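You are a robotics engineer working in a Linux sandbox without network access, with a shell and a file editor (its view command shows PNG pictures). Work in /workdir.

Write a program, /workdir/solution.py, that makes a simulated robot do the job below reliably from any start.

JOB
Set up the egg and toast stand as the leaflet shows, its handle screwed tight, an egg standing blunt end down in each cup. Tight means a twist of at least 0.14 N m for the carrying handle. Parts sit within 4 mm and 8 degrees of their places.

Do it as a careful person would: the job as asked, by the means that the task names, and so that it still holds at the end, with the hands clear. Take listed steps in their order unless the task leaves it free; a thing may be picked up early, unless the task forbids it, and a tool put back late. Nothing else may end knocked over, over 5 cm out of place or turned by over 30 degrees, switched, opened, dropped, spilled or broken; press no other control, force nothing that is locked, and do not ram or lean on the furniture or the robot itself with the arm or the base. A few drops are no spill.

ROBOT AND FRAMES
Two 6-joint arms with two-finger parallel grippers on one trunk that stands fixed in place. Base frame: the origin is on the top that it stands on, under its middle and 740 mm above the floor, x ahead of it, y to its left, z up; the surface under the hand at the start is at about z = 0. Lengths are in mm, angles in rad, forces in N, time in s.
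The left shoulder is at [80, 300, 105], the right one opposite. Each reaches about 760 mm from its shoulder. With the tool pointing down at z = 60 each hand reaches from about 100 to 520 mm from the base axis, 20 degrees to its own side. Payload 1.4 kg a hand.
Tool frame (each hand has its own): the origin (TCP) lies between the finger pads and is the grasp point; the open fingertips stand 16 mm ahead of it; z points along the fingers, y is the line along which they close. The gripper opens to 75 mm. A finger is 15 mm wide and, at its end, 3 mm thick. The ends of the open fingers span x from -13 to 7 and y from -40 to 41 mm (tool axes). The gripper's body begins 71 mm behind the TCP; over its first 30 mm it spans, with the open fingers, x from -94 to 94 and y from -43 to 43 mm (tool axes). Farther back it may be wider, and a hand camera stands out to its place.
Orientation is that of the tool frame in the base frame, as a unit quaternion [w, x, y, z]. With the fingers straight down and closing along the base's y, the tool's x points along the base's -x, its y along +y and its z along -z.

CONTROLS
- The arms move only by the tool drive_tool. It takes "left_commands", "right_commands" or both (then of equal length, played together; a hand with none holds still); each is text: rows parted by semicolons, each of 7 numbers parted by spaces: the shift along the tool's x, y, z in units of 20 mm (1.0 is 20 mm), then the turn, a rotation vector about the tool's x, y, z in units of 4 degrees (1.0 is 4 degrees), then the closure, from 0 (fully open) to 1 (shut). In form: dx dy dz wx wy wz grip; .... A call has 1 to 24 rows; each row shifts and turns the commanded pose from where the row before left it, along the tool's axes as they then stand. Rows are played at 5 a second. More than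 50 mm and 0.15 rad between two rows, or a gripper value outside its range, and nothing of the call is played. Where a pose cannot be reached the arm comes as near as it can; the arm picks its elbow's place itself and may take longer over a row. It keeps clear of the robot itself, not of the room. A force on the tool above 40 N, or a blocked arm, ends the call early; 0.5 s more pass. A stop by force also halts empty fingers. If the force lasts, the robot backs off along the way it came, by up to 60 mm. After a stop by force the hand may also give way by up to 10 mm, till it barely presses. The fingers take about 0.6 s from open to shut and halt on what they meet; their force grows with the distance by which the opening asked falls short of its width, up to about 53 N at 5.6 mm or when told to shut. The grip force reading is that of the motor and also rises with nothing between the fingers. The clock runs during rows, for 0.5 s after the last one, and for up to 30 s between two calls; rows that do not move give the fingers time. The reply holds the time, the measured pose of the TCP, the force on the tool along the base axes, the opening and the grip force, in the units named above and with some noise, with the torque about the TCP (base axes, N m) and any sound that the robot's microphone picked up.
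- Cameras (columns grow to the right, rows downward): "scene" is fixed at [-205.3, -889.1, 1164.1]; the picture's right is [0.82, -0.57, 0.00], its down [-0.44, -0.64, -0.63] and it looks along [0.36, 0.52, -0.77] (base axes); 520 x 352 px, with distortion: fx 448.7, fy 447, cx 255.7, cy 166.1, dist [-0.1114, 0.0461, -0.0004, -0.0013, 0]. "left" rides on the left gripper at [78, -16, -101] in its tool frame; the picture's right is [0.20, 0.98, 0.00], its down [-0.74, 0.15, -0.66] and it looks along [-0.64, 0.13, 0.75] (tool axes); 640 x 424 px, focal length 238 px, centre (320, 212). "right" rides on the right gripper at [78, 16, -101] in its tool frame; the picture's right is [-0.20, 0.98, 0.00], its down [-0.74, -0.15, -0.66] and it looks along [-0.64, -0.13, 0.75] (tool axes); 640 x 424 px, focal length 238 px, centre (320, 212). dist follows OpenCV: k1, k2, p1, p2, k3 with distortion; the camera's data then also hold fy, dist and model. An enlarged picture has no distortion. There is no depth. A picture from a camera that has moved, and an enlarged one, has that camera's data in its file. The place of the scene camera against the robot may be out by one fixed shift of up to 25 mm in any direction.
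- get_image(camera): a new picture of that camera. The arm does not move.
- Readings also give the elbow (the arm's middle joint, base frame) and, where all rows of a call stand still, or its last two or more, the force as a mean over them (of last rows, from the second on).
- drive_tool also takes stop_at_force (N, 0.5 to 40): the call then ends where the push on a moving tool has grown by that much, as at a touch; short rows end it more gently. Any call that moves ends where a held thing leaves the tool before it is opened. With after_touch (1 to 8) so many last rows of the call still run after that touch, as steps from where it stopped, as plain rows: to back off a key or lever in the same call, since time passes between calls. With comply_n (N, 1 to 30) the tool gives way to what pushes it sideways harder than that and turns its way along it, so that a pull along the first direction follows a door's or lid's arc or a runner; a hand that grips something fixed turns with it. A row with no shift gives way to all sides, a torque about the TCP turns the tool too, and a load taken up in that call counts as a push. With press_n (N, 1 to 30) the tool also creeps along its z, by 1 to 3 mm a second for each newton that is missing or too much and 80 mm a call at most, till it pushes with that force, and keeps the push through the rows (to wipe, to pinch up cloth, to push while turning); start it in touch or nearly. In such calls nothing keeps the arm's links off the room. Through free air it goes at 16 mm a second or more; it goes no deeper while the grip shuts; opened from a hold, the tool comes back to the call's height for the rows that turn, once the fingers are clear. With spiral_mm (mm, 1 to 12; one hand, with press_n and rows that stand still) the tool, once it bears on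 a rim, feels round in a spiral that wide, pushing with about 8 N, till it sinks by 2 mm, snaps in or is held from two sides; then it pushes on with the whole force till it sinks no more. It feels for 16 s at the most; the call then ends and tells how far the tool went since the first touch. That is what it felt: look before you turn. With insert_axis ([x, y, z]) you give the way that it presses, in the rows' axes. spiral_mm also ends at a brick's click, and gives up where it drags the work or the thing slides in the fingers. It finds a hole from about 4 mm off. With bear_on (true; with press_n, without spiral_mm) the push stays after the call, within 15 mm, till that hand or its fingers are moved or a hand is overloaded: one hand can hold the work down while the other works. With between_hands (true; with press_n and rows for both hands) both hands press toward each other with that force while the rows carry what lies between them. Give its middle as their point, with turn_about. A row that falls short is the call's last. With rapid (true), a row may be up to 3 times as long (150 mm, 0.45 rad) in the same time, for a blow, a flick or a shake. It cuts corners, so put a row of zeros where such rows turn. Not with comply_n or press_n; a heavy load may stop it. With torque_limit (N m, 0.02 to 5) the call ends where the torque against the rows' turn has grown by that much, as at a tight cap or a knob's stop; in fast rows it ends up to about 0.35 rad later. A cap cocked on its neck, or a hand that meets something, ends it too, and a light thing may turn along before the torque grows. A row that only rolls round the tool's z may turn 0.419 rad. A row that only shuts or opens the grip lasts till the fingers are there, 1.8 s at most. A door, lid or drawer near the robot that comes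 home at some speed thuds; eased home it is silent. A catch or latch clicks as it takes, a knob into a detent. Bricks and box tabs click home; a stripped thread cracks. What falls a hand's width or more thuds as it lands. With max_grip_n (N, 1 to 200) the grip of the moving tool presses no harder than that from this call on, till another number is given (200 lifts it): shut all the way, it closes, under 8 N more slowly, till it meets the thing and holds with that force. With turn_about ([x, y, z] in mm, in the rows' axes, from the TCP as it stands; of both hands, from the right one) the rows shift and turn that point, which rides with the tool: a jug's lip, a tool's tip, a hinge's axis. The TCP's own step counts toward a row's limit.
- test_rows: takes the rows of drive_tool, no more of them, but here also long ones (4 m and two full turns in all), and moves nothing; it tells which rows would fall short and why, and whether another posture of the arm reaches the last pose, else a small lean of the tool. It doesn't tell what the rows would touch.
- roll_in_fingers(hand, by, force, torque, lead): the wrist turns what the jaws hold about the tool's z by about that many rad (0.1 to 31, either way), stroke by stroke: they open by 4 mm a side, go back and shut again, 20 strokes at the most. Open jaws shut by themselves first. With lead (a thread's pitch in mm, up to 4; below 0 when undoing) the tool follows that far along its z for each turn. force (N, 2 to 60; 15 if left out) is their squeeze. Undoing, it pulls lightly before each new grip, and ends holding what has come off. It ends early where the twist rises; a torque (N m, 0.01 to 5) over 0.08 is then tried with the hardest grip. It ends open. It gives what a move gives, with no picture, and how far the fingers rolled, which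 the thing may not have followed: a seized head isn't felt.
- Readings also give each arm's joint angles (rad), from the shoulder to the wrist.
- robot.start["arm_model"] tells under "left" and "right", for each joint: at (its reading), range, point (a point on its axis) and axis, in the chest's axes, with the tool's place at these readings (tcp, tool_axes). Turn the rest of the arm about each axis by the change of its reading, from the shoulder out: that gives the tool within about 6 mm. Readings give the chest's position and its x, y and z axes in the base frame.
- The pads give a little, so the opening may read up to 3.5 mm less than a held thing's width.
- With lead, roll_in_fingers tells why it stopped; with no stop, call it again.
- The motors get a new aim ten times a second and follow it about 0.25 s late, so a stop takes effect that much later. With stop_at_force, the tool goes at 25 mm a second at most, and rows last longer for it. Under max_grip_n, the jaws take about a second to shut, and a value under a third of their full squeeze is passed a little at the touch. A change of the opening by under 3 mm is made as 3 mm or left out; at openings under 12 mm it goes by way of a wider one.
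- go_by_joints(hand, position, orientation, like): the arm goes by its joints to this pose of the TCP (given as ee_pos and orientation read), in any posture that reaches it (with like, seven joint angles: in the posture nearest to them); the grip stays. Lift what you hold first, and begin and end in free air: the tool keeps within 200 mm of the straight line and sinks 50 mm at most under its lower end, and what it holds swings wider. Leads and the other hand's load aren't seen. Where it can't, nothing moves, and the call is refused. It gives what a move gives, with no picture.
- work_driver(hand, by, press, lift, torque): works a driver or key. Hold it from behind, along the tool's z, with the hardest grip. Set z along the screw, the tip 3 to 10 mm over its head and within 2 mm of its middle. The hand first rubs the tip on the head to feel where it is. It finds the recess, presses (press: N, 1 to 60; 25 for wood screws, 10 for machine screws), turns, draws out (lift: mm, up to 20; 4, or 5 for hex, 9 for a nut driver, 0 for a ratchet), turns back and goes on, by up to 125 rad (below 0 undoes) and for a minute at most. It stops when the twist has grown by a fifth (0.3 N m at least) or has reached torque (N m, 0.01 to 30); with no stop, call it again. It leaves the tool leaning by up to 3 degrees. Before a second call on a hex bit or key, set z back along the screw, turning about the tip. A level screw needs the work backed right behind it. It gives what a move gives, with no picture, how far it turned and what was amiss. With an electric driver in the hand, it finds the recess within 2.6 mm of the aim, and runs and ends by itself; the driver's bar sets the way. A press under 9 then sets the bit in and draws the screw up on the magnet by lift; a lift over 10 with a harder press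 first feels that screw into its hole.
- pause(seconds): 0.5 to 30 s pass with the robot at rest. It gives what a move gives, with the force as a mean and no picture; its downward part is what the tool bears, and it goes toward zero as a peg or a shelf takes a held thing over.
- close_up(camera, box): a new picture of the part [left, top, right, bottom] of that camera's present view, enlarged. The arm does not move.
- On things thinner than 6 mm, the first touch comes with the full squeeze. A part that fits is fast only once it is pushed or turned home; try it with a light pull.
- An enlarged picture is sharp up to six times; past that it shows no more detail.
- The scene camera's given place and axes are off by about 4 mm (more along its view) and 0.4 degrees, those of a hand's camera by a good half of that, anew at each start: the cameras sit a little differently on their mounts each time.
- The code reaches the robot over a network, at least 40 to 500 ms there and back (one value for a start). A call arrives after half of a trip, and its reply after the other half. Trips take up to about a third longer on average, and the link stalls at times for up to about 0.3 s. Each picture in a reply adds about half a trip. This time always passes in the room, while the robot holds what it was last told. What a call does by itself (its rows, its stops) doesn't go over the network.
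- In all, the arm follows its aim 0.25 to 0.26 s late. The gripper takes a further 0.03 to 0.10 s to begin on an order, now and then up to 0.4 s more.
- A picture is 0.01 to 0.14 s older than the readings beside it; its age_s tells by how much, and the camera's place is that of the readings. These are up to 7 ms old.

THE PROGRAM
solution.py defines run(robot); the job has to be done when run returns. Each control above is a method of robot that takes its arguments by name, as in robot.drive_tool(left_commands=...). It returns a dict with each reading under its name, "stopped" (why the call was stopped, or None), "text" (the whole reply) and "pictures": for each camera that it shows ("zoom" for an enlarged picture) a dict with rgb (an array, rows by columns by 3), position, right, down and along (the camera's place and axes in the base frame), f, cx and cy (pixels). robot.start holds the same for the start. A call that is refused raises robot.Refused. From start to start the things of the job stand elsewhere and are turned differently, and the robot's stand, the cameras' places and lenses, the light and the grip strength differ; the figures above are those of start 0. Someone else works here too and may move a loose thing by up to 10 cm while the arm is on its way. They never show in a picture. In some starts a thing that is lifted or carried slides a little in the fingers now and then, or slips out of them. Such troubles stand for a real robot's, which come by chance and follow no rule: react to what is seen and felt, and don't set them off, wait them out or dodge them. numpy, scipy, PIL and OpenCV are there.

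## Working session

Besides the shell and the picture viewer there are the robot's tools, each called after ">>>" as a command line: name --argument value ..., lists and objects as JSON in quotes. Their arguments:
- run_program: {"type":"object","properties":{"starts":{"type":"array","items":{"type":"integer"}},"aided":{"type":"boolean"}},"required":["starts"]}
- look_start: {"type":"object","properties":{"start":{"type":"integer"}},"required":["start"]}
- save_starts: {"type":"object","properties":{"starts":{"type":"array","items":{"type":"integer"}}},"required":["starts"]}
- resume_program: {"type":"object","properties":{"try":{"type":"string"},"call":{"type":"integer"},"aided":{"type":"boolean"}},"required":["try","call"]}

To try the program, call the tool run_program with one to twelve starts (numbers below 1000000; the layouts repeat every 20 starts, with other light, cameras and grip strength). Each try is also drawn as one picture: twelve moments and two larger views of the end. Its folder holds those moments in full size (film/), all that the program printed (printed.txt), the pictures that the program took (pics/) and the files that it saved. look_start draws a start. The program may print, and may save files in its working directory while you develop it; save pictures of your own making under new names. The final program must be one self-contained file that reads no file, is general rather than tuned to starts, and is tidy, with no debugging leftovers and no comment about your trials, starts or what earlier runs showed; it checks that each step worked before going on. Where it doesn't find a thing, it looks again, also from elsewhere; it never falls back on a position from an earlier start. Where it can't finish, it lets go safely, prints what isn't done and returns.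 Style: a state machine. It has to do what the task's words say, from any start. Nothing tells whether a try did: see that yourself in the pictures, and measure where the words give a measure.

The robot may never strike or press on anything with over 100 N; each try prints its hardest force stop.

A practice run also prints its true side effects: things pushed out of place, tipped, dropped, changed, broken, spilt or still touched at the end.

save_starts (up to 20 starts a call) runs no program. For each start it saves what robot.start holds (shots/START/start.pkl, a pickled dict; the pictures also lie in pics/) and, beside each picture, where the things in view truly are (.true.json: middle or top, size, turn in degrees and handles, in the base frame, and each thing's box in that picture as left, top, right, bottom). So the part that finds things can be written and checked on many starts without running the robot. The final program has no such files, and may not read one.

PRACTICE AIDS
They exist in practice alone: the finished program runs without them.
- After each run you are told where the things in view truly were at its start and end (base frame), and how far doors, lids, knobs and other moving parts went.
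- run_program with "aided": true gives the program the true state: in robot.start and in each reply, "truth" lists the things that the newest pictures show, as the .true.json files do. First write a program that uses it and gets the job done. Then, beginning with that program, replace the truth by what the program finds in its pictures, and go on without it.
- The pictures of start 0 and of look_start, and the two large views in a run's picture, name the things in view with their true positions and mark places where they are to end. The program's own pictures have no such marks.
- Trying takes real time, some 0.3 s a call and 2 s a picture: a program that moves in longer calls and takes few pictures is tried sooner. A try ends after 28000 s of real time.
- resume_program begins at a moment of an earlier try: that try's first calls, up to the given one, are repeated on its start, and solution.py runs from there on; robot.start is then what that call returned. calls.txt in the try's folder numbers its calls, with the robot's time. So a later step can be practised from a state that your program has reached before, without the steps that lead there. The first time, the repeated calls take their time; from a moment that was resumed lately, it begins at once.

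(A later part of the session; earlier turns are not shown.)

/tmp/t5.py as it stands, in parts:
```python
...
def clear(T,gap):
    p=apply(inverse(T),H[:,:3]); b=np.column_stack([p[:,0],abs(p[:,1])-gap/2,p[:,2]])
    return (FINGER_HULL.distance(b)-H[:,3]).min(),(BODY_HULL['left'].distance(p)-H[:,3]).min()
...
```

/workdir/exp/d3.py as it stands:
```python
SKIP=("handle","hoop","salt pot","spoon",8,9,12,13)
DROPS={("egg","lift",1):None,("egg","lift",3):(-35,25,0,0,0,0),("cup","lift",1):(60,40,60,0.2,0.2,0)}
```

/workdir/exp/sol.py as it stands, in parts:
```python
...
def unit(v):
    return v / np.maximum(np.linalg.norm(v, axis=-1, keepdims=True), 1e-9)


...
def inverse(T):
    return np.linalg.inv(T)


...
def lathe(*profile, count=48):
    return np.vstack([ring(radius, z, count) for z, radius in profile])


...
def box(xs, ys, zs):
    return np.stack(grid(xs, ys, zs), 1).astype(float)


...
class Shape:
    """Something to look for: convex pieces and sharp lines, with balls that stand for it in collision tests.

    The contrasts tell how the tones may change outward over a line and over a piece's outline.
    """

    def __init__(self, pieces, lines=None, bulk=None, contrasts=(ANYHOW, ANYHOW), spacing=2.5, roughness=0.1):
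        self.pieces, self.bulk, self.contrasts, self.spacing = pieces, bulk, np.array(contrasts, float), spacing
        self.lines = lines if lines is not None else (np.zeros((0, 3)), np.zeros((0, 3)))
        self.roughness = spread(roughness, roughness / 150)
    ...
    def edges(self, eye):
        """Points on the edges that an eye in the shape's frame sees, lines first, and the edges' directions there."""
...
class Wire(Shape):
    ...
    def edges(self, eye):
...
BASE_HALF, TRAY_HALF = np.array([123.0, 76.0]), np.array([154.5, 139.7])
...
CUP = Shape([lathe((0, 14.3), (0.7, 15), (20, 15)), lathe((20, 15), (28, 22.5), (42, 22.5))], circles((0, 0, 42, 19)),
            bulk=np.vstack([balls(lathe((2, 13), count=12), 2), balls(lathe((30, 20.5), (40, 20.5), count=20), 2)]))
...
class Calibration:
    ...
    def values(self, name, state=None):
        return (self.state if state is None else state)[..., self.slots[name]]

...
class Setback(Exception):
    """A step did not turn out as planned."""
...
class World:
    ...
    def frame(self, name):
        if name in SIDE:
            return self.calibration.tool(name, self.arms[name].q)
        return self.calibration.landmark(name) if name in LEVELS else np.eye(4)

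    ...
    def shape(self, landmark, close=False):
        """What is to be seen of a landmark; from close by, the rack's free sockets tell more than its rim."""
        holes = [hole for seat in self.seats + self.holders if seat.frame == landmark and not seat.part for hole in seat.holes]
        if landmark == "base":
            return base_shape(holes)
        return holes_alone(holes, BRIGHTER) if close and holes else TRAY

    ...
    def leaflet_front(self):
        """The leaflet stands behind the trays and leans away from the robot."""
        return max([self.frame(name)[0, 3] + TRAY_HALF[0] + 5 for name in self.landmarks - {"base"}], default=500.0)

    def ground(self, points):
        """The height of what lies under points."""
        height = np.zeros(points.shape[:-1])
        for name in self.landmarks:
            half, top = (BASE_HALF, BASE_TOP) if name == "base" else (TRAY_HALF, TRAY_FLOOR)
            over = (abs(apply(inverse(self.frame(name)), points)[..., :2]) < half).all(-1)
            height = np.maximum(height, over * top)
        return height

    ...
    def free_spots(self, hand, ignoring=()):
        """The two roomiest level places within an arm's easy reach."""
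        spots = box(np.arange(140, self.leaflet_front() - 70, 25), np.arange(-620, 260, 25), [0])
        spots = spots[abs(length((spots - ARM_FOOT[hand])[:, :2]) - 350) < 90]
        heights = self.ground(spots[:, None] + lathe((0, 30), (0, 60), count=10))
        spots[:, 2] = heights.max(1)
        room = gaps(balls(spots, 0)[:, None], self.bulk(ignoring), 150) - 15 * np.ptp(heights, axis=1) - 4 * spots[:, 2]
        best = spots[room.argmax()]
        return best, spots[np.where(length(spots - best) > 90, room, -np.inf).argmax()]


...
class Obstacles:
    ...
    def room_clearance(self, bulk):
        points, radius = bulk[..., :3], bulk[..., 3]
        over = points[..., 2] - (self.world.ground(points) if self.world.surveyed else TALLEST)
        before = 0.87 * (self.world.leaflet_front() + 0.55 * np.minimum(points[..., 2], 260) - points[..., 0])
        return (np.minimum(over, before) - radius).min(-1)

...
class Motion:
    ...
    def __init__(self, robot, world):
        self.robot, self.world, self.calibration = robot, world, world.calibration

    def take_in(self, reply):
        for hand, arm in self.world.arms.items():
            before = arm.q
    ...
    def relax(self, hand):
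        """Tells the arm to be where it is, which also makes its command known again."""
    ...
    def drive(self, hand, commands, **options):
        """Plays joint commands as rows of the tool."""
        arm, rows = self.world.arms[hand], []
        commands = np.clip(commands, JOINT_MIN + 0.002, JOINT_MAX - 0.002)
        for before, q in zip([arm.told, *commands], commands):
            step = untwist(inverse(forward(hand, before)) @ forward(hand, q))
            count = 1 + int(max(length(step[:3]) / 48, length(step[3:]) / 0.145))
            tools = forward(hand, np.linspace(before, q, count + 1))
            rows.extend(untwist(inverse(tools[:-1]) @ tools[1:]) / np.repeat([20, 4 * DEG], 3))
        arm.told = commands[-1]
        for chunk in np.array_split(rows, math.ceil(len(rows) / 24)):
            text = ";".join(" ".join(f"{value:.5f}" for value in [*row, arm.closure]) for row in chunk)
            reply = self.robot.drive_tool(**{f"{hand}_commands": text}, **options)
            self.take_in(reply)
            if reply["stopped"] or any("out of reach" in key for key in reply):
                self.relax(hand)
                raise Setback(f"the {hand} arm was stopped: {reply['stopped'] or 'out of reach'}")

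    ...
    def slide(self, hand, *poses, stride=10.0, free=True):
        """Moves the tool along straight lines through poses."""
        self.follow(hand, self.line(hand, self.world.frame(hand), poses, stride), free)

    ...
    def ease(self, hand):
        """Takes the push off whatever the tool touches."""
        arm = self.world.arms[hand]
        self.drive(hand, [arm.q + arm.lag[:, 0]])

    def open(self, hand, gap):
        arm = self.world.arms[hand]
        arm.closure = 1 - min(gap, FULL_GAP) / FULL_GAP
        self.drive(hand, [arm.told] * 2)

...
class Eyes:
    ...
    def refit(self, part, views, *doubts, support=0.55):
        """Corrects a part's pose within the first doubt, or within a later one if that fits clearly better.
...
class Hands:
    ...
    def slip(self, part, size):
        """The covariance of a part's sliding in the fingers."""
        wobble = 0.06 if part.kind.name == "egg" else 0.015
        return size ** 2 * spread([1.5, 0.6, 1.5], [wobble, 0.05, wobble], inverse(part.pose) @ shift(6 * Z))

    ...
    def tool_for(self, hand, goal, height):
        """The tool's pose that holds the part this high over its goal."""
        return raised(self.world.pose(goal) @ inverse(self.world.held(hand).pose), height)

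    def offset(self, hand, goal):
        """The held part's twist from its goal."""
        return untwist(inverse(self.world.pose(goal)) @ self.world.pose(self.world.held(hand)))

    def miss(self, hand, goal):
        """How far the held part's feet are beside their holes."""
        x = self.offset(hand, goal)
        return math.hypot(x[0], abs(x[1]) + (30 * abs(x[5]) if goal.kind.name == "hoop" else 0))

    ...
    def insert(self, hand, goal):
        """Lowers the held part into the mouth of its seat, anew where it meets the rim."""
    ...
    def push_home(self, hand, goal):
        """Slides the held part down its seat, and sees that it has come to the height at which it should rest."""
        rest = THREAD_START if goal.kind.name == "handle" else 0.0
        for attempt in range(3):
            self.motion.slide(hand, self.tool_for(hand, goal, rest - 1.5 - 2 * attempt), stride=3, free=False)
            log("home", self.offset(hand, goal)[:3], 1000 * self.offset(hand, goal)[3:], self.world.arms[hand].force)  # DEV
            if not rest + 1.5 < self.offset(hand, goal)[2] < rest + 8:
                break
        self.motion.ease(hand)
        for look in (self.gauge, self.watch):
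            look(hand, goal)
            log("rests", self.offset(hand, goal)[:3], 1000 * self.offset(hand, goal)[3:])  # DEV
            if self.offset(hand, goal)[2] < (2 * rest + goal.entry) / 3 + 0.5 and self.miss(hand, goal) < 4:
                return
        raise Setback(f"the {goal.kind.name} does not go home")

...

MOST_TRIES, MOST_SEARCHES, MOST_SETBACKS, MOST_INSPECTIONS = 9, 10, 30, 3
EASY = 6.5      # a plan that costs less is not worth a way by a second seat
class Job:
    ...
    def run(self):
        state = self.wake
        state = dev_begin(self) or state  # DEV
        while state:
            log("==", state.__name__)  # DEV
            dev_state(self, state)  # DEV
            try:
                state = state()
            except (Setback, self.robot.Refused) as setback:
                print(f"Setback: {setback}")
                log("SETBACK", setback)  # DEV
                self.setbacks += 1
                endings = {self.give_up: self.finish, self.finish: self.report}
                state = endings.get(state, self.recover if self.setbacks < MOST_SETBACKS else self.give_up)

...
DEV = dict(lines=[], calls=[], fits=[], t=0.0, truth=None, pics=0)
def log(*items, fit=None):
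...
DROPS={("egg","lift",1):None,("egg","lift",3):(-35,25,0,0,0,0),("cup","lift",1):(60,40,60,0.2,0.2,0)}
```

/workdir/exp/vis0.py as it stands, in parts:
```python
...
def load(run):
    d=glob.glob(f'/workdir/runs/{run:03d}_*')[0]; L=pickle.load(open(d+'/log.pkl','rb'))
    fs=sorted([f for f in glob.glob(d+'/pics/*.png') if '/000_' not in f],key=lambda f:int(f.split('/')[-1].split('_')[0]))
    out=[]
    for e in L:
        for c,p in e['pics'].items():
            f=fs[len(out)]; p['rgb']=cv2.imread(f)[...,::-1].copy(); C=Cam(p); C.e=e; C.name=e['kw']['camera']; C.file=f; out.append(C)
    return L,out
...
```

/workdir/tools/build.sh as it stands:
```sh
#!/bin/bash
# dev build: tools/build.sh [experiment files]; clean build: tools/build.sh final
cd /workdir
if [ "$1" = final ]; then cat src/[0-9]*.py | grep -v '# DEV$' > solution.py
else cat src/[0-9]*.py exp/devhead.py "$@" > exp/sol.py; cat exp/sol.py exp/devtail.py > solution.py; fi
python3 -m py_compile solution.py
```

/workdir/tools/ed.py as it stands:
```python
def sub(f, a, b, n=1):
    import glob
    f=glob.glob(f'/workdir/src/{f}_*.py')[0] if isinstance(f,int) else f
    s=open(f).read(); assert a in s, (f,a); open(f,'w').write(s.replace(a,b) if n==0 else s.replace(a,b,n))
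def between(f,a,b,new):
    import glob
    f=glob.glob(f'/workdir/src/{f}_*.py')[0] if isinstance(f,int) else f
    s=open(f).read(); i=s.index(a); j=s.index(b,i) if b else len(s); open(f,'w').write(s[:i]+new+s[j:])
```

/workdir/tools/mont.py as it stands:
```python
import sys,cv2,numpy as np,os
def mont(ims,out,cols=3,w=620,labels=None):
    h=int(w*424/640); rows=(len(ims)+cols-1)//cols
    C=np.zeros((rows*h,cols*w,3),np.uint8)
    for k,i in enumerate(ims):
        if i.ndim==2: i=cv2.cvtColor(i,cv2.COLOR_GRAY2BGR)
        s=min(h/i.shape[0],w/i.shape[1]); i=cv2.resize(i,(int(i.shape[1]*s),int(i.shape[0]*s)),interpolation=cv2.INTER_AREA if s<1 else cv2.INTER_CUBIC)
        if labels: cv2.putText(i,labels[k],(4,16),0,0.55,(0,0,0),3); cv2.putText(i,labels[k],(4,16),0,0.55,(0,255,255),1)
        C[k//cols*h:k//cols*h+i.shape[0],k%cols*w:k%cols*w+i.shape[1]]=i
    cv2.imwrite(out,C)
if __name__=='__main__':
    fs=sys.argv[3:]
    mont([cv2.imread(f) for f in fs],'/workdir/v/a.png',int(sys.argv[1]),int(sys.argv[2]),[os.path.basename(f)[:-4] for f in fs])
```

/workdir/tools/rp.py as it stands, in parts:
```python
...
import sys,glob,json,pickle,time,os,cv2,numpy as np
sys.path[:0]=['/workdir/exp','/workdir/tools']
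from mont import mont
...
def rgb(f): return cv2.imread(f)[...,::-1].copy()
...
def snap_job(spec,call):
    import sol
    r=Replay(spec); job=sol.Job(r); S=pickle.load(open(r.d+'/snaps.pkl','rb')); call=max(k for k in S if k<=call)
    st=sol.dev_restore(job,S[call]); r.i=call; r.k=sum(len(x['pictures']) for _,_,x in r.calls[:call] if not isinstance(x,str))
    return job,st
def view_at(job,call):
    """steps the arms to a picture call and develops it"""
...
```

View /workdir/v/a.png

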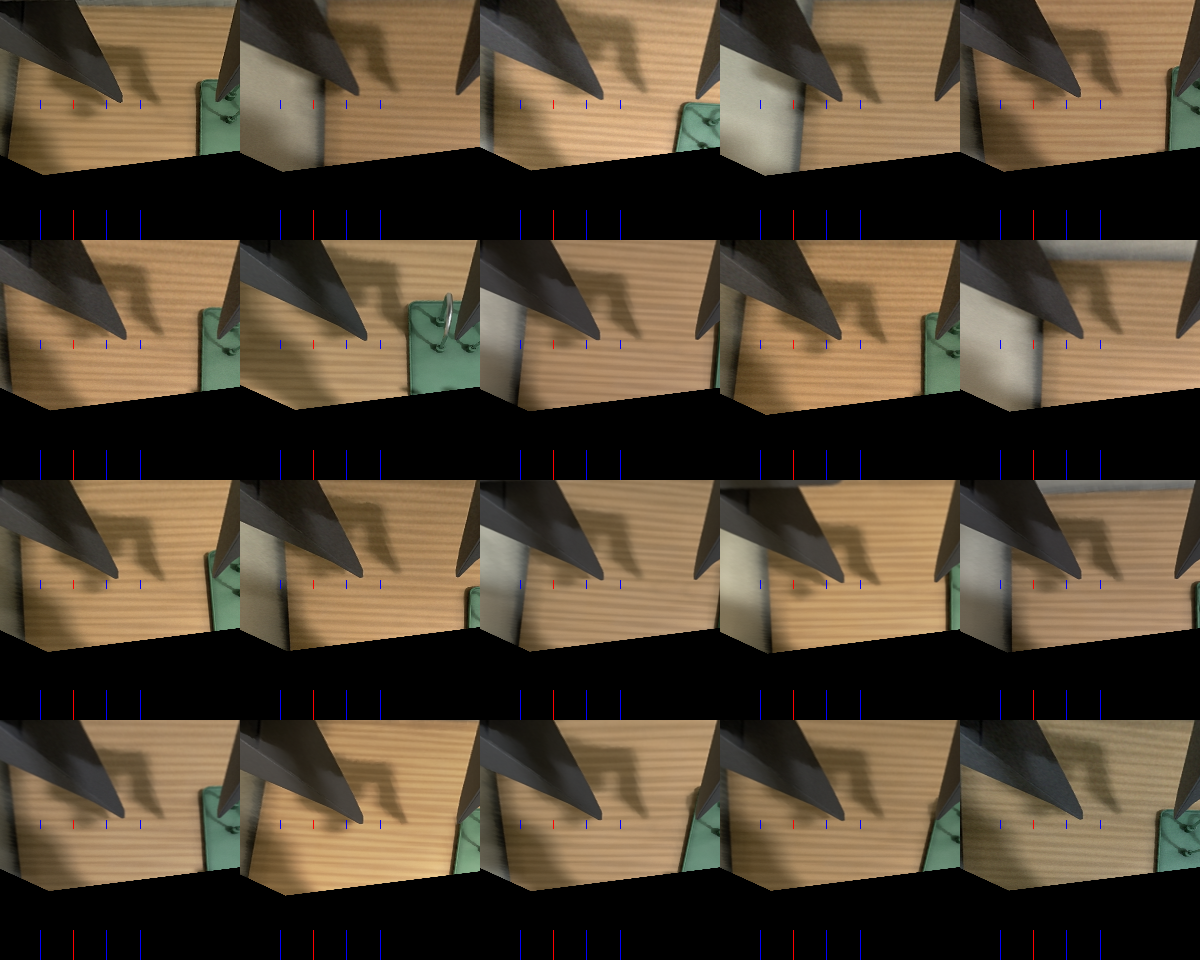

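```bash
cd /workdir && sed -n 135,192p src/2_shapes.py; cat > /tmp/w3.py <<'E'
import json,glob
for s in range(20):
    T={}
    for f in glob.glob(f'/workdir/shots/{s}/pics/*.true.json'):
        for t in json.load(open(f))['things']: T[(t['name'],tuple(t['centre']))]=t
    print(s,[(t['name'][:9],[int(v) for v in t['centre'][:2]],[int(v) for v in t['size']]) for t in T.values() if not any(k in t['name'] for k in ('egg','hoop','salt','handle','leaflet'))])
E
python3 /tmp/w3.py | cut -c1-220
```

```text
BASE_HALF, TRAY_HALF = np.array([123.0, 76.0]), np.array([154.5, 139.7])
QUARTERS = [(1, 1), (1, -1), (-1, 1), (-1, -1)]
CUP_HOLES = [(93 * a, 40 * b, 0, 15.5) for a, b in QUARTERS]
SPOON_HOLES = [(38 * a, 59 * b, 0, 5) for a, b in QUARTERS]
HOOP_HOLES = [[(x, y, 0, 3) for y in (30, -30)] for x in (-48, -25, 25, 48)]
SALT_HOLE = (0, -54, 0, 14.5)
RACK_HOOPS = [standing(77.5, y, TRAY_FLOOR) for y in (-42.5, 2.5, 47.5, 92.5)]
RACK_SPOONS = [standing(-95.5, y, TRAY_FLOOR, math.pi / 2) for y in (-92.5, -32.5, 27.5, 87.5)]


def base_shape(holes):
    return Shape([slab(BASE_HALF, -BASE_THICKNESS, 0, 25)], circles(*holes) if holes else None,
                 contrasts=(ONTO_WOOD, ANYHOW), spacing=10)


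def holes_alone(holes, contrast):
    return Shape([circles(*holes)[0]], circles(*holes), contrasts=(contrast, ANYHOW), spacing=np.inf)


TRAY = Shape([slab(TRAY_HALF, 0, TRAY_RIM, 12)], contrasts=(ANYHOW, OFF_GREEN), spacing=6, roughness=1.0)
HOOP = Wire(hoop_path(), 2.5)
HANDLE = Shape([lathe((0, 11), (12, 11)), lathe((12, 5), (80, 5)), lathe((80, 9), (85, 14), (107, 14), (115, 8.5))],
               circles((0, 0, 12, 11)),
               bulk=np.vstack([balls(lathe((2, 9), (10, 9), (87, 12), (96, 12), (106, 12), (113, 7), count=14), 2),
                               balls(lathe(*[(z, 0) for z in range(16, 84, 6)], count=1), 5.5)]))
SALT = Shape([lathe((53, 14), (58, 9)), lathe((47, 14), (53, 14)), lathe((0, 13.5), (0.5, 14), (47, 14))],
             circles((0, 0, 58, 9)), bulk=balls(lathe((2, 12), (18, 12), (34, 12), (51, 12), (56, 7), count=12), 2))
CUP = Shape([lathe((0, 14.3), (0.7, 15), (20, 15)), lathe((20, 15), (28, 22.5), (42, 22.5))], circles((0, 0, 42, 19)),
            bulk=np.vstack([balls(lathe((2, 13), count=12), 2), balls(lathe((30, 20.5), (40, 20.5), count=20), 2)]))
EGG = Shape([lathe(*egg_profile())], bulk=balls([[0, 0, 21.5], [0, 0, 29], [0, 0, 38]], [21.3, 20.5, 16.7]))
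SPOON = Shape([lathe((0, 3.8), (0.7, 4.5), (61, 4.5), (62, 3.5), count=24), spoon_bowl()], spacing=1.8,
              bulk=np.vstack([balls(lathe(*[(z, 0) for z in range(4, 70, 6)], count=1), 4.5),
                              balls(ring(1, 0, 16)[:, [0, 2, 1]] * [10, 0, 16] + 88 * Z, 2.2)]))

# The gripper in the tool's frame; a finger's y counts outward from its pad.
FULL_GAP, FINGERTIP = 75.0, 16.0
FINGER = [np.array([[x, y, z] for z, back, thick in part for x in (8, back) for y in (0, thick)], float)
          for part in ([(FINGERTIP, -4, 3.5), (0, -18, 7), (-20, -37, 11.5)],
                       [(-20, -37, 11.5), (-40, -63, 18)],
                       [(-40, -63, 18), (-54, -96, 24), (-80, -96, 24)])]
PALM = box((-96, 8), (-44, 44), (-64, -112))
CAMERA_PLACE = {hand: np.array([87, -16 * side, -113]) for hand, side in SIDE.items()}
GRIPPER_BODY = {hand: [PALM, lathe((-90, 31), (-200, 31), count=8) - 44 * X, box((-15, 80), (-18, 18), (-112, -131)),
                       apply(shift(place) @ turn(Y, -0.7), box((-13, 13), (-14, 14), (-13, 13)))]
                for hand, place in CAMERA_PLACE.items()}
POLE = balls([[0, 0, z] for z in range(20, 500, 60)], 45)


def finger_pieces(gap):
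    return [(piece + Y * gap / 2) * [1, side, 1] for piece in FINGER for side in (1, -1)]


def placed(T, bulk):
    """Moves balls by one pose or by a stack of poses."""
    centres = apply(T, bulk[:, :3])
    return np.concatenate([centres, np.broadcast_to(bulk[:, 3:], centres.shape[:-1] + (1,))], -1)


0 [('cruet bas', [367, -199], [246, 152, 34])]
1 [('cruet bas', [264, -287], [246, 152, 34])]
2 [('cruet bas', [298, -197], [246, 152, 34])]
3 [('cruet bas', [311, -292], [246, 152, 34])]
4 [('cruet bas', [338, -147], [246, 152, 34])]
5 [('cruet bas', [389, -189], [246, 152, 34])]
6 [('cruet bas', [341, -132], [246, 152, 34])]
7 [('cruet bas', [350, -270], [246, 152, 34])]
8 [('cruet bas', [356, -228], [246, 152, 34])]
9 [('cruet bas', [279, -283], [246, 152, 34])]
10 [('cruet bas', [303, -200], [246, 152, 34])]
11 [('cruet bas', [303, -223], [246, 152, 34])]
12 [('cruet bas', [361, -252], [246, 152, 34])]
13 [('cruet bas', [332, -233], [246, 152, 34])]
14 [('cruet bas', [297, -233], [246, 152, 34])]
15 [('cruet bas', [312, -170], [246, 152, 34])]
16 [('cruet bas', [303, -161], [246, 152, 34])]
17 [('cruet bas', [391, -194], [246, 152, 34])]
18 [('cruet bas', [313, -188], [246, 152, 34])]
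19 [('cruet bas', [339, -179], [246, 152, 34])]
```

```bash
cd /workdir && sed -n 75,200p src/3_vision.py
```

```text
    def hide(self, pieces):
        """Notes what the arms and some more convex pieces hide; the camera's own gripper hides all that it covers."""
        self.screen = np.full(self.rgb.shape[:2], np.inf, np.float32)
        to_camera = inverse(self.pose)
        pieces = [apply(to_camera, piece) for piece in pieces + self.arms]
        layers = [(length(piece).min(), piece) for piece in pieces] + [(0.0, piece) for piece in self.gripper]
        for depth, piece in sorted(layers, key=lambda layer: -layer[0]):
            seen = piece[piece[:, 2] > 8]
            if len(seen) > 2:
                outline = cv2.convexHull(np.round(self.pixels(seen)).astype(np.int32))
                fringe = 3 + int(self.focal[0] * (1.5 / depth if depth else 0.025))
                cv2.fillConvexPoly(self.screen, outline, depth)
                cv2.polylines(self.screen, [outline], True, depth, min(fringe, 60))

    def shows(self, points):
        seen = apply(inverse(self.pose), points)
        uv = np.round(self.pixels(seen)).astype(int)
        inside = (uv >= 4).all(-1) & (uv < self.size - 4).all(-1) & (seen[..., 2] > 20)
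        uv = np.clip(uv, 0, self.size - 1)
        return inside & (length(seen) < self.screen[uv[..., 1], uv[..., 0]])

    def edge_maps(self, radius):
        if radius not in self.maps:
            self.maps[radius] = widened(self.edge_maps(0), radius) if radius else edge_maps(self.tones)
        return self.maps[radius]

    def colour(self, points):
        """The median tones at those of the points that the picture shows, or None."""
        points = points[self.shows(points)]
        return np.median(sample(self.tones, self.project(points)[None])[0], 0) if len(points) else None


class Outline:
    """The visible edges of a shape at a pose in a view, and how they move with a twist of that pose."""

    def __init__(self, shape, pose, view):
        M = inverse(view.pose) @ pose
        points, directions = shape.edges(inverse(M)[:3, 3])
        bare = points[:, 2] >= shape.lowest
        shown = bare & view.shows(apply(pose, points))
        self.view, self.share = view, shown.sum() / max(bare.sum(), 1)
        self.contrasts = shape.contrasts[(np.flatnonzero(shown) >= len(shape.lines[0])).astype(int)]
        self.points = points = points[shown]
        self.uv = view.pixels(apply(M, points))
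        run = unit(view.pixels(apply(M, points + 0.05 * directions[shown])) - self.uv)
        self.normals = np.stack([-run[:, 1], run[:, 0]], 1)
        steps = np.repeat([0.01, 1e-4], 3)
        moved = view.pixels(apply(M @ twist(np.diag(steps)), points))
        self.flow = np.moveaxis((moved - self.uv) / steps[:, None, None], 0, -1)
        self.slope = np.einsum("nij,ni->nj", self.flow, self.normals)

    def scores(self, twists, radius):
        """How well the picture's edges, widened by a radius, agree with the outline after each twist."""
        every = slice(None, None, 1 + len(self.uv) // 120)
        flow, slants = self.flow[every].astype(np.float32), slant_of(self.normals[every])
        u, v = (np.clip(twists.astype(np.float32) @ flow[:, k].T + (self.uv[every, k] + 0.5).astype(np.float32),
                        0, self.view.size[k] - 1).astype(np.int32) for k in (0, 1))
        return self.view.edge_maps(radius)[slants, v, u].mean(1)

    def crossings(self, reach):
        """For each point the offsets along its normal at which the picture has edges, and how clear these are."""
        steps = np.arange(-reach - 2, reach + 2.1, 0.5)
        line = self.uv[:, None] + steps[:, None] * self.normals[:, None]
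        side = (self.normals[:, ::-1] * [1, -1])[:, None]
        left, middle, right = (sample(self.view.tones, line + k * side) for k in (-1, 0, 1))
        change = 2 * ndimage.gaussian_filter1d((left + middle + right) / 3, 1.4, axis=1, order=1, mode="nearest")
        aslant = length(ndimage.gaussian_filter1d(right - left, 2.0, axis=1, mode="nearest")) / 2
        expected = (self.contrasts @ change.transpose(0, 2, 1)).max(1, initial=0)
        strength = np.where(self.contrasts[:, :1].any(-1), expected, length(change))
        light = strength * np.exp(GAMMA * (ndimage.gaussian_filter1d(middle[..., 0], 1.4, axis=1, mode="nearest") - 5))
        a, b, c = light[:, 2:-4], light[:, 3:-3], light[:, 4:-2]
        offsets = steps[3:-3] + 0.25 * np.clip((a - c) / np.minimum(a - 2 * b + c, -1e-9), -1, 1)
        strength = strength[:, 3:-3]
        peak = (b > a) & (b >= c) & (strength > 1.5 * aslant[:, 3:-3])
        relative = strength / np.maximum(strength.max(1, keepdims=True), 1e-6)
        return offsets, peak * relative * strength ** 2 / (strength ** 2 + 0.015 ** 2)


class Fit:
    """A pose found in pictures: its twist from the guess, its covariance, and the share of edges that bear it out."""

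    def __init__(self, shape, guess, x, prior, information, supports, counts):
        self.shape, self.pose, self.x = shape, guess @ twist(x), x
        self.cov, self.information = np.linalg.inv(information), information - prior
        self.supports, self.counts = np.array(supports), np.array(counts)
        self.count = int(self.counts.sum())
        self.support = float(self.supports @ self.counts / max(self.count, 1))


def search(shape, views, guess, cov, tries=6000):
    """The twist of a guess, within its covariance, at which the shape's outline roughly meets the pictures' edges."""
    outlines = [o for o in (Outline(shape, guess, view) for view in views) if len(o.uv) >= 12]
    if not outlines:
        return np.zeros(6)
    root = np.linalg.cholesky(cov)
    blurs = [math.sqrt(((o.slope @ root) ** 2).sum(1).mean()) for o in outlines]
    stiffness = sum((o.slope @ root).T @ (o.slope @ root) / len(o.uv) for o in outlines) / len(outlines)
    weights = np.array([o.share for o in outlines]) / sum(o.share for o in outlines)
    draws = RANDOM.normal(size=(tries, 6)) * RANDOM.uniform(0.3, 1.5, (tries, 1))
    draws[0] = 0
    for level in (1.0, 0.6, 0.35, 0.2, 0.1):
        radii = [int(np.clip(round(level * min(blur / 3, 8)), 1, 8)) for blur in blurs]
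        score = sum(w * o.scores(draws @ root.T, r) for w, o, r in zip(weights, outlines, radii))
        best = draws[np.argsort(0.004 * (draws ** 2).sum(1) - score)[:60]]
        step = np.linalg.cholesky(np.linalg.inv(4 * np.eye(6) + stiffness / (0.5 * max(radii)) ** 2))
        draws = np.vstack([best, np.repeat(best, 30, 0) + RANDOM.normal(size=(1800, 6)) @ step.T])
    return root @ best[0]


def refine(shape, views, guess, cov, x=None):
    """Fits a shape to the edges in the views, starting from a twist x of a guess with the given covariance."""
    x = search(shape, views, guess, cov) if x is None else x
    prior = information = np.linalg.inv(cov)
    supports, counts = [0.0] * len(views), [0] * len(views)
    for slack in (3.0, 1.8, 1.1, 0.7):
        outlines = [Outline(shape, guess @ twist(x), view) for view in views]
        found = [(i, o, *o.crossings(math.ceil(2 * slack))) for i, o in enumerate(outlines) if len(o.uv) >= 8]
        step = np.zeros(6)
        for _ in range(4):
            information, pull = prior.copy(), -prior @ x
            for i, outline, offsets, clarity in found:
                misses = offsets - (outline.slope @ step)[:, None]
                weights = clarity / (1 + (misses / slack) ** 2) ** 2
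                pick = np.arange(len(misses)), weights.argmax(1)
                weight = weights[pick] * min(1.0, 80 / len(misses)) / (0.8 * slack) ** 2
```

```bash
cd /workdir && awk '$1>=104 && $1<=160' runs/025_start7/log.txt | grep -v "sight\|fallen?\|table\|==\|lined\|refit egg base" | cut -c1-170 | head -44; cat tools/ed.py; cat exp/devhead.py | head -c 3000
```

```text
104 182s FALLEN egg [378.9 -443.5 30.2] 38.93 -24.73 [1.00 1.00 0.98] #159
104 182s PLAN egg right 40.50 58 [5.0 1.3 29.9] to base [93.0 40.0] 0 False 11.42
110 198s gripped egg 40.70 [-1.8 0.8 -5.0]
112 199s refit egg right [0.27 -0.13 1.11] [-2.3 22.4 1.9] [1.00] [33] sd [1.26 0.38 0.09] #181
114 203s refit egg right [-0.93 0.12 -0.16] [4.0 28.9 34.1] [1.00] [34] sd [1.03 0.27 0.07] #183
122 211s refit egg right [-0.56 -0.23 -0.06] [-5.1 18.8 -1.6] [1.00] [29] sd [0.97 0.25 0.09] #185
122 211s hover [-0.1 -0.0 18.4] [-6.3 24.3 -2.9]
123 213s tap [-0.7 -0.3 6.7] [3.8 2.4 1.8] [-3.3 -0.4 -0.6]
124 214s home [-2.9 -0.2 3.1] [-5.3 13.1 -3.1] [-1.70 0.00 2.50]
125 215s home [-3.8 -1.0 3.1] [-3.7 20.4 0.3] [-0.6 0.6 3.2]
126 217s home [-5.3 0.1 2.6] [-3.1 31.2 -2.9] [-3.7 0.4 2.6]
128 218s refit egg right [-1.09 0.19 0.11] [7.9 8.3 13.9] [1.00] [17] sd [1.66 1.03 0.38] #187
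128 218s rests [-6.3 -0.6 3.4] [2.5 38.6 14.8]
128 218s rests [-6.3 -0.6 3.4] [2.5 38.6 14.8]
128 218s SETBACK the egg does not go home
131 226s   candidate base [351.1 -270.2] -6.27 0.66 0.66
131 226s   candidate base [333.6 -287.7] -21.27 0.25 0.25
131 226s   candidate base [366.1 -275.2] -21.27 0.26 0.26
131 226s   candidate base [278.6 -262.7] -6.27 0.24 0.24
131 226s   candidate base [348.6 -312.7] 17.73 0.26 0.26
131 226s   candidate base [268.6 -250.2] -12.27 0.27 0.27
131 226s found base scene [350.6 -270.3 -0.1] 0.66 #191
133 226s refit egg right [0.48 -0.22 -0.16] [-7.5 2.4 -5.3] [1.00] [34] sd [1.23 0.33 0.11] #192
135 228s refit egg right [0.51 0.11 0.10] [1.8 -10.1 -39.0] [1.00] [34] sd [1.21 0.28 0.10] #194
139 232s refit egg right [-0.32 0.03 0.00] [1.1 9.4 0.5] [1.00] [26] sd [1.13 0.29 0.11] #196
139 232s hover [0.0 -0.9 17.6] [1.2 5.4 6.5]
140 235s tap [-0.4 0.5 7.5] [0.9 1.5 -9.0] [2.40 -0.60 0.70]
141 236s home [-2.8 -0.8 3.6] [-2.4 14.9 -2.4] [-1.00 0.00 2.10]
142 237s home [-4.4 -0.6 3.5] [-1.9 22.3 -3.5] [-0.30 0.80 2.60]
143 239s home [-5.6 -0.5 3.4] [-7.8 30.5 0.4] [-0.50 -0.10 2.20]
145 239s refit egg right [-1.25 -0.13 0.27] [4.7 -2.9 25.0] [1.00] [18] sd [1.72 1.02 0.36] #198
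145 239s rests [-6.8 -0.9 3.8] [-2.3 28.1 23.7]
145 239s rests [-6.8 -0.9 3.8] [-2.3 28.1 23.7]
145 239s SETBACK the egg does not go home
148 246s   candidate base [350.8 -270.1] -6.15 0.65 0.65
148 246s   candidate base [348.3 -285.1] -15.15 0.27 0.27
148 246s   candidate base [278.3 -262.6] -6.15 0.24 0.24
148 246s   candidate base [365.8 -275.1] -18.15 0.29 0.29
148 246s   candidate base [363.3 -230.1] -30.15 0.32 0.32
148 246s   candidate base [350.8 -310.1] 17.85 0.25 0.25
148 246s found base scene [350.6 -270.2 -0.1] 0.65 #202
150 246s refit egg right [1.25 0.04 -0.30] [-3.6 -0.9 9.9] [1.00] [33] sd [1.35 0.34 0.12] #203
152 250s refit egg right [0.36 -0.09 0.08] [-0.9 -17.2 2.7] [0.97] [35] sd [1.12 0.24 0.08] #204
159 258s PLAN egg right 40.50 8 [-1.1 0.0 32.9] to base [93.0 40.0] 0 False 7.92
def sub(f, a, b, n=1):
    import glob
    f=glob.glob(f'/workdir/src/{f}_*.py')[0] if isinstance(f,int) else f
    s=open(f).read(); assert a in s, (f,a); open(f,'w').write(s.replace(a,b) if n==0 else s.replace(a,b,n))
def between(f,a,b,new):
    import glob
    f=glob.glob(f'/workdir/src/{f}_*.py')[0] if isinstance(f,int) else f
    s=open(f).read(); i=s.index(a); j=s.index(b,i) if b else len(s); open(f,'w').write(s[:i]+new+s[j:])


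# ---- development only
import pickle, time, traceback
np.set_printoptions(precision=1, suppress=True, linewidth=200)
DEV = dict(lines=[], calls=[], fits=[], t=0.0, truth=None, pics=0)
def log(*items, fit=None):
    def f(x):
        if isinstance(x, np.ndarray): return '[' + ' '.join(('%.2f' if abs(x).max(initial=0) < 3 else '%.1f') % v for v in x.ravel()) + ']'
        return '%.2f' % x if isinstance(x, (float, np.floating)) else str(x)
    line = '%d %.0fs ' % (len(DEV['calls']), DEV['t']) + ' '.join(map(f, items))
    if fit:
        line += ' #%d' % len(DEV['fits'])
        DEV['fits'].append((line, [(v.number, Outline(fit[0].shape, fit[0].pose, v).uv.astype(np.float32), Outline(fit[0].shape, fit[0].pose @ inverse(twist(fit[0].x)), v).uv.astype(np.float32)) for v in fit[1]]))
    DEV['lines'].append(line)
_view_init = View.__init__
def _view_new(self, camera, picture):
    _view_init(self, camera, picture); self.number = picture.get('number', camera)
View.__init__ = _view_new
class Recorder:
    def __init__(self, robot):
        self.robot, self.start, self.Refused = robot, robot.start, robot.Refused
    @staticmethod
    def slim(r):
        return dict(r, pictures={c: {k: v for k, v in p.items() if k != 'rgb'} for c, p in r.get('pictures', {}).items()})
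    def __getattr__(self, name):
        if name.startswith('__'): raise AttributeError(name)
        def call(**kw):
            try:
                r = getattr(self.robot, name)(**kw)
            except self.Refused as e:
                DEV['calls'].append((name, kw, str(e))); log('REFUSED', name, e); raise
            for p in r.get('pictures', {}).values():
                p['number'] = DEV['pics']; DEV['pics'] += 1
            DEV['calls'].append((name, kw, self.slim(r))); DEV['t'] = r.get('time', DEV['t'])
            if r.get('pictures') and r.get('truth'): DEV['truth'] = r['truth']
            if not r.get('pictures'):
                ex = [l for l in r['text'].split('\n') if not l.startswith(('left_', 'right_', 'chest', 'time', 'truth', 'stops so far')) and 'joints allow' not in l]
                if ex: log('  !', name, ex)
            return r
        return call
DEV['snaps'] = {}
SKIP = (); DROPS = {}; DEV['drops'] = {}
def dev_drop(hands, hand, when):
    """own fault injection: DROPS = {(kind, 'lift'|'carry', nth): tool offset or None}"""
    part = hands.world.held(hand); key = (part.kind.name, when); n = DEV['drops'][key] = DEV['drops'].get(key, 0) + 1
    if (*key, n) in DROPS:
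        m, move = hands.motion, DROPS[(*key, n)]
        if move is not None:
            m.rise(hand, move[2]); T = hands.world.frame(hand)
            m.slide(hand, shift([move[0], move[1], 0]) @ turned_about(T, T[:3, 3], np.array(move[3:], float)), stride=15)
        log('DROP', part.kind.name, hands.world.pose(part)[:3, 3]); m.open(hand, part.width + 9); m.close(hand, part.kind.squeeze, 8)
def dev_state(job, state):
    w = job.world
    if state.__name__ == 'choose':
        for i, s in enu
```

```bash
cd /workdir && cat > /tmp/e.py <<'E'
import sys; sys.path.insert(0,'/workdir/tools')
from ed import *
sub(3,'''        points, directions = shape.edges(inverse(M)[:3, 3])
        bare = points[:, 2] >= shape.lowest
''','''        eye = inverse(M)[:3, 3]
        points, directions = shape.edges(eye)
        on_outline = np.arange(len(points)) >= len(shape.lines[0])
        bare = (points[:, 2] >= shape.lowest) & (on_outline | (unit(eye - points)[:, 2] > 0.12))
''')
sub(3,"shape.contrasts[(np.flatnonzero(shown) >= len(shape.lines[0])).astype(int)]","shape.contrasts[on_outline[shown].astype(int)]")
sub(2,'''convex pieces and sharp lines, with balls that stand for it in collision tests.''','''convex pieces, sharp lines on their tops, and balls that stand for it in collision tests.''')
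sub(5,'''    def ground(self, points):''','''    def left_wall(self):
        """A wall may stand close by the left arm, though not close by the rack."""
        return max([430.0] + [self.frame(name)[1, 3] + TRAY_HALF[1] + 210 for name in self.landmarks])

    def ground(self, points):''')
sub(5,'''        spots = box(np.arange(140, self.leaflet_front() - 70, 25), np.arange(-620, 260, 25), [0])
''','''        right, left = self.frame("tray")[1, 3] - TRAY_HALF[1], self.left_wall() - 200
        spots = box(np.arange(140, self.leaflet_front() - 70, 25), np.arange(right, left, 25), [0])
''')
sub(5,'''        return (np.minimum(over, before) - radius).min(-1)''','''        return (np.min([over, before, self.world.left_wall() - points[..., 1]], axis=0) - radius).min(-1)''')
between(8,'''        for attempt in range(3):
            self.motion.slide(hand, self.tool_for(hand, goal, rest - 1.5''','''        raise Setback(f"the {goal.kind.name} does not go home")''','''        for attempt in range(3):
            self.motion.slide(hand, self.tool_for(hand, goal, rest - 1.5 - 2 * attempt), stride=3, free=False)
            log("home", self.offset(hand, goal)[:3], 1000 * self.offset(hand, goal)[3:], self.world.arms[hand].force)  # DEV
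            if not rest + 1.5 < self.offset(hand, goal)[2] < rest + 8 or self.miss(hand, goal) > 3.5:
                break
        self.motion.ease(hand)
        for look in (self.gauge, self.watch):
            look(hand, goal)
            log("rests", self.offset(hand, goal)[:3], 1000 * self.offset(hand, goal)[3:])  # DEV
            if self.offset(hand, goal)[2] < (rest + goal.entry) / 2 and self.miss(hand, goal) < 7:
                return
''')
sub(6,'''        self.robot, self.world, self.calibration = robot, world, world.calibration

    def take_in''','''        self.robot, self.world, self.calibration = robot, world, world.calibration
        self.bumps = 0

    def take_in''')
sub(6,'''                self.relax(hand)
                raise Setback(f"the {hand} arm was stopped''','''                self.bumps += "blocked" in str(reply["stopped"])
                self.relax(hand)
                raise Setback(f"the {hand} arm was stopped''')
sub(9,"MOST_TRIES, MOST_SEARCHES, MOST_SETBACKS, MOST_INSPECTIONS = 9, 10, 30, 3","MOST_TRIES, MOST_SEARCHES, MOST_SETBACKS, MOST_BUMPS, MOST_INSPECTIONS = 9, 10, 30, 4, 3")
sub(9,'''                endings = {self.give_up: self.finish, self.finish: self.report}
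                state = endings.get(state, self.recover if self.setbacks < MOST_SETBACKS else self.give_up)''','''                hopeful = self.setbacks < MOST_SETBACKS and self.motion.bumps < MOST_BUMPS
                endings = {self.give_up: self.finish, self.finish: self.report}
                state = endings.get(state, self.recover if hopeful else self.give_up)''')
E
python3 /tmp/e.py; tools/build.sh exp/d3.py; cat > /tmp/r.py <<'E'
import sys; sys.path.insert(0,'/workdir/tools')
from rp import *
import sol
if sys.argv[1]=='3':
    sol.CUP.pieces=[sol.lathe((0, 14.3), (0.7, 15), (20, 15)), sol.lathe((20, 15), (28, 22.5)),sol.lathe((28, 22.5), (42, 22.5))]
sol.DROPS.clear()
job,st=snap_job('25:9',43)
try:
    while st: st=st()
except (End,sol.Setback) as e: print(repr(e))
print('\n'.join(l[:150] for l in sol.DEV['lines'] if 'cup' in l or 'rests' in l or 'hover' in l))
E
OMP_NUM_THREADS=1 python3 /tmp/r.py 2 | head -30; OMP_NUM_THREADS=1 python3 /tmp/r.py 3 | head -30
```

```text
diverged at 46 get_image drive_tool
End()

diverged at 46 get_image drive_tool
End()
```

```bash
cd /workdir && tail -c 1800 exp/devhead.py; cat exp/devtail.py | head -30; sed -i 's/snap_job(.25:9.,43)/snap_job("25:9",49)/' /tmp/r.py; OMP_NUM_THREADS=1 python3 /tmp/r.py 2 | head -30; OMP_NUM_THREADS=1 python3 /tmp/r.py 3 | head -30
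```

```text
: DROPS = {(kind, 'lift'|'carry', nth): tool offset or None}"""
    part = hands.world.held(hand); key = (part.kind.name, when); n = DEV['drops'][key] = DEV['drops'].get(key, 0) + 1
    if (*key, n) in DROPS:
        m, move = hands.motion, DROPS[(*key, n)]
        if move is not None:
            m.rise(hand, move[2]); T = hands.world.frame(hand)
            m.slide(hand, shift([move[0], move[1], 0]) @ turned_about(T, T[:3, 3], np.array(move[3:], float)), stride=15)
        log('DROP', part.kind.name, hands.world.pose(part)[:3, 3]); m.open(hand, part.width + 9); m.close(hand, part.kind.squeeze, 8)
def dev_state(job, state):
    w = job.world
    if state.__name__ == 'choose':
        for i, s in enumerate(w.seats):
            if (s.kind.name in SKIP or i in SKIP) and not s.done: s.tries = 99
    class P(pickle.Pickler):
        def persistent_id(self, o): return o.name if isinstance(o, Kind) else o.__name__ if isinstance(o, type) and globals().get(o.__name__) is o and o.__module__ == __name__ else None
    import io; f = io.BytesIO()
    P(f).dump((w.__dict__, {k: v for k, v in job.__dict__.items() if k not in ('robot', 'world', 'motion', 'eyes', 'hands', 'search')}, DEV['drops']))
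    DEV['snaps'].setdefault(len(DEV['calls']), (state.__name__, f.getvalue()))
def dev_restore(job, s):
    class U(pickle.Unpickler):
        def persistent_load(self, name): return KINDS.get(name) or globals()[name]
    import io; world, rest, DEV['drops'] = U(io.BytesIO(s[1])).load(); w = job.world
    w.calibration.__dict__.update(world.pop('calibration').__dict__); w.__dict__.update(world); job.__dict__.update(rest)
    for seat in w.seats: seat.tries %= 99
    return getattr(job, s[0])
def dev_begin(job):
    DEV['job'] = job
    if 'snap' in DEV: return dev_restore(job, DEV['snap'])


_run = run
def run(robot):
    t = time.time(); c = time.process_time(); rec = Recorder(robot)
    if 'RESUME' in globals():
        import sys; sys.path.insert(0, '/workdir/tools')
        import rp
        old = rp.Replay(RESUME[0]); rec.start = old.start; DEV['calls'] = old.calls[:RESUME[1]]
        DEV['pics'] = sum(len(r['pictures']) for _, _, r in DEV['calls'] if not isinstance(r, str))
        DEV['snaps'] = {k: v for k, v in pickle.load(open(old.d + '/snaps.pkl', 'rb')).items() if k <= RESUME[1]}; DEV['snap'] = DEV['snaps'][RESUME[1]]
        pickle.dump(old.P[:DEV['pics']], open('before.pkl', 'wb'))
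    try:
        _run(rec)
    except BaseException:
        log(traceback.format_exc()); print(traceback.format_exc()[-200:])
    finally:
        log('real %.0f s, cpu %.0f s' % (time.time() - t, time.process_time() - c))
        open('log.txt', 'w').write('\n'.join(DEV['lines']) + '\n')
        pickle.dump((Recorder.slim(rec.start), DEV['calls']), open('calls.pkl', 'wb'))
        pickle.dump(DEV['fits'], open('fits.pkl', 'wb')); pickle.dump(DEV['snaps'], open('snaps.pkl', 'wb'))
diverged at 54 close_up drive_tool
End()
0 0s refit cup right [0.82 -0.01 -1.21] [-15.9 -24.1 4.2] [0.80] [59] sd [0.12 0.33 0.27] #0
0 0s refit cup right [0.08 0.27 -0.19] [22.4 -6.1 2.5] [0.73] [60] sd [0.05 0.13 0.14] #2
diverged at 52 close_up drive_tool
End()
0 0s refit cup right [0.96 0.64 -2.90] [121.8 -21.0 -0.8] [0.82] [76] sd [0.13 0.34 0.19] #0
```

```bash
cd /workdir && cat > /tmp/r.py <<'E'
import sys; sys.path.insert(0,'/workdir/tools')
from rp import *
import sol
ims=[];L=[]
for var in '23':
    if var=='3':
        sol.CUP.pieces=[sol.lathe((0, 14.3), (0.7, 15), (20, 15)), sol.lathe((20, 15), (28, 22.5)),sol.lathe((28, 22.5), (42, 22.5))]
    job,st=snap_job('25:9',49); part=job.plan.part
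    for c in (50,52,54,60):
        v=view_at(job,c)
        job.eyes.refit(part,[v],*(part.doubt+job.hands.slip(part,s) for s in (1,3)))
        print(sol.DEV['lines'][-1])
        im=np.ascontiguousarray(v.rgb[...,::-1]); uv=sol.DEV['fits'][-1][1][0][1]
        lo=np.maximum(uv.min(0)-25,0).astype(int); hi=(uv.max(0)+25).astype(int); im=im[lo[1]:hi[1],lo[0]:hi[0]]
        s=380/max(im.shape[:2]); im=cv2.resize(im,None,fx=s,fy=s,interpolation=cv2.INTER_CUBIC); im=(255*(im/255)**0.6).astype(np.uint8)
        for u in uv: cv2.circle(im,tuple(np.round(((u-lo+0.5)*s-0.5)*16).astype(int)),20,(0,255,0),-1,cv2.LINE_AA,4)
        ims.append(np.pad(im,((0,381-im.shape[0]),(0,381-im.shape[1]),(0,0))))
cv2.imwrite('/workdir/v/a.png',np.vstack([np.hstack(ims[:4]),np.hstack(ims[4:])]))
E
OMP_NUM_THREADS=1 python3 /tmp/r.py
```

```text
0 0s refit cup right [0.86 0.07 -1.23] [-14.0 -27.9 3.3] [0.81] [59] sd [0.13 0.34 0.29] #0
0 0s refit cup right [0.03 0.50 -0.12] [22.8 -2.6 1.2] [0.73] [59] sd [0.05 0.13 0.14] #1
0 0s refit cup right [-0.19 1.65 -0.73] [31.8 1.6 6.6] [0.89] [44] sd [0.08 0.21 0.11] #2
0 0s refit cup right [-0.68 1.16 0.42] [26.8 16.9 0.1] [0.83] [35] sd [0.16 0.28 0.14] #3
0 0s refit cup right [0.95 0.62 -2.86] [117.9 -21.4 -1.7] [0.80] [76] sd [0.13 0.34 0.18] #4
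0 0s refit cup right [-0.04 0.05 0.43] [-27.6 -5.7 -4.4] [0.69] [77] sd [0.06 0.15 0.09] #5
0 0s refit cup right [-0.09 0.91 -0.24] [7.1 4.8 -5.0] [0.77] [60] sd [0.07 0.24 0.09] #6
0 0s refit cup right [-0.46 1.31 0.33] [29.1 9.1 -6.2] [0.71] [51] sd [0.13 0.34 0.12] #7
```

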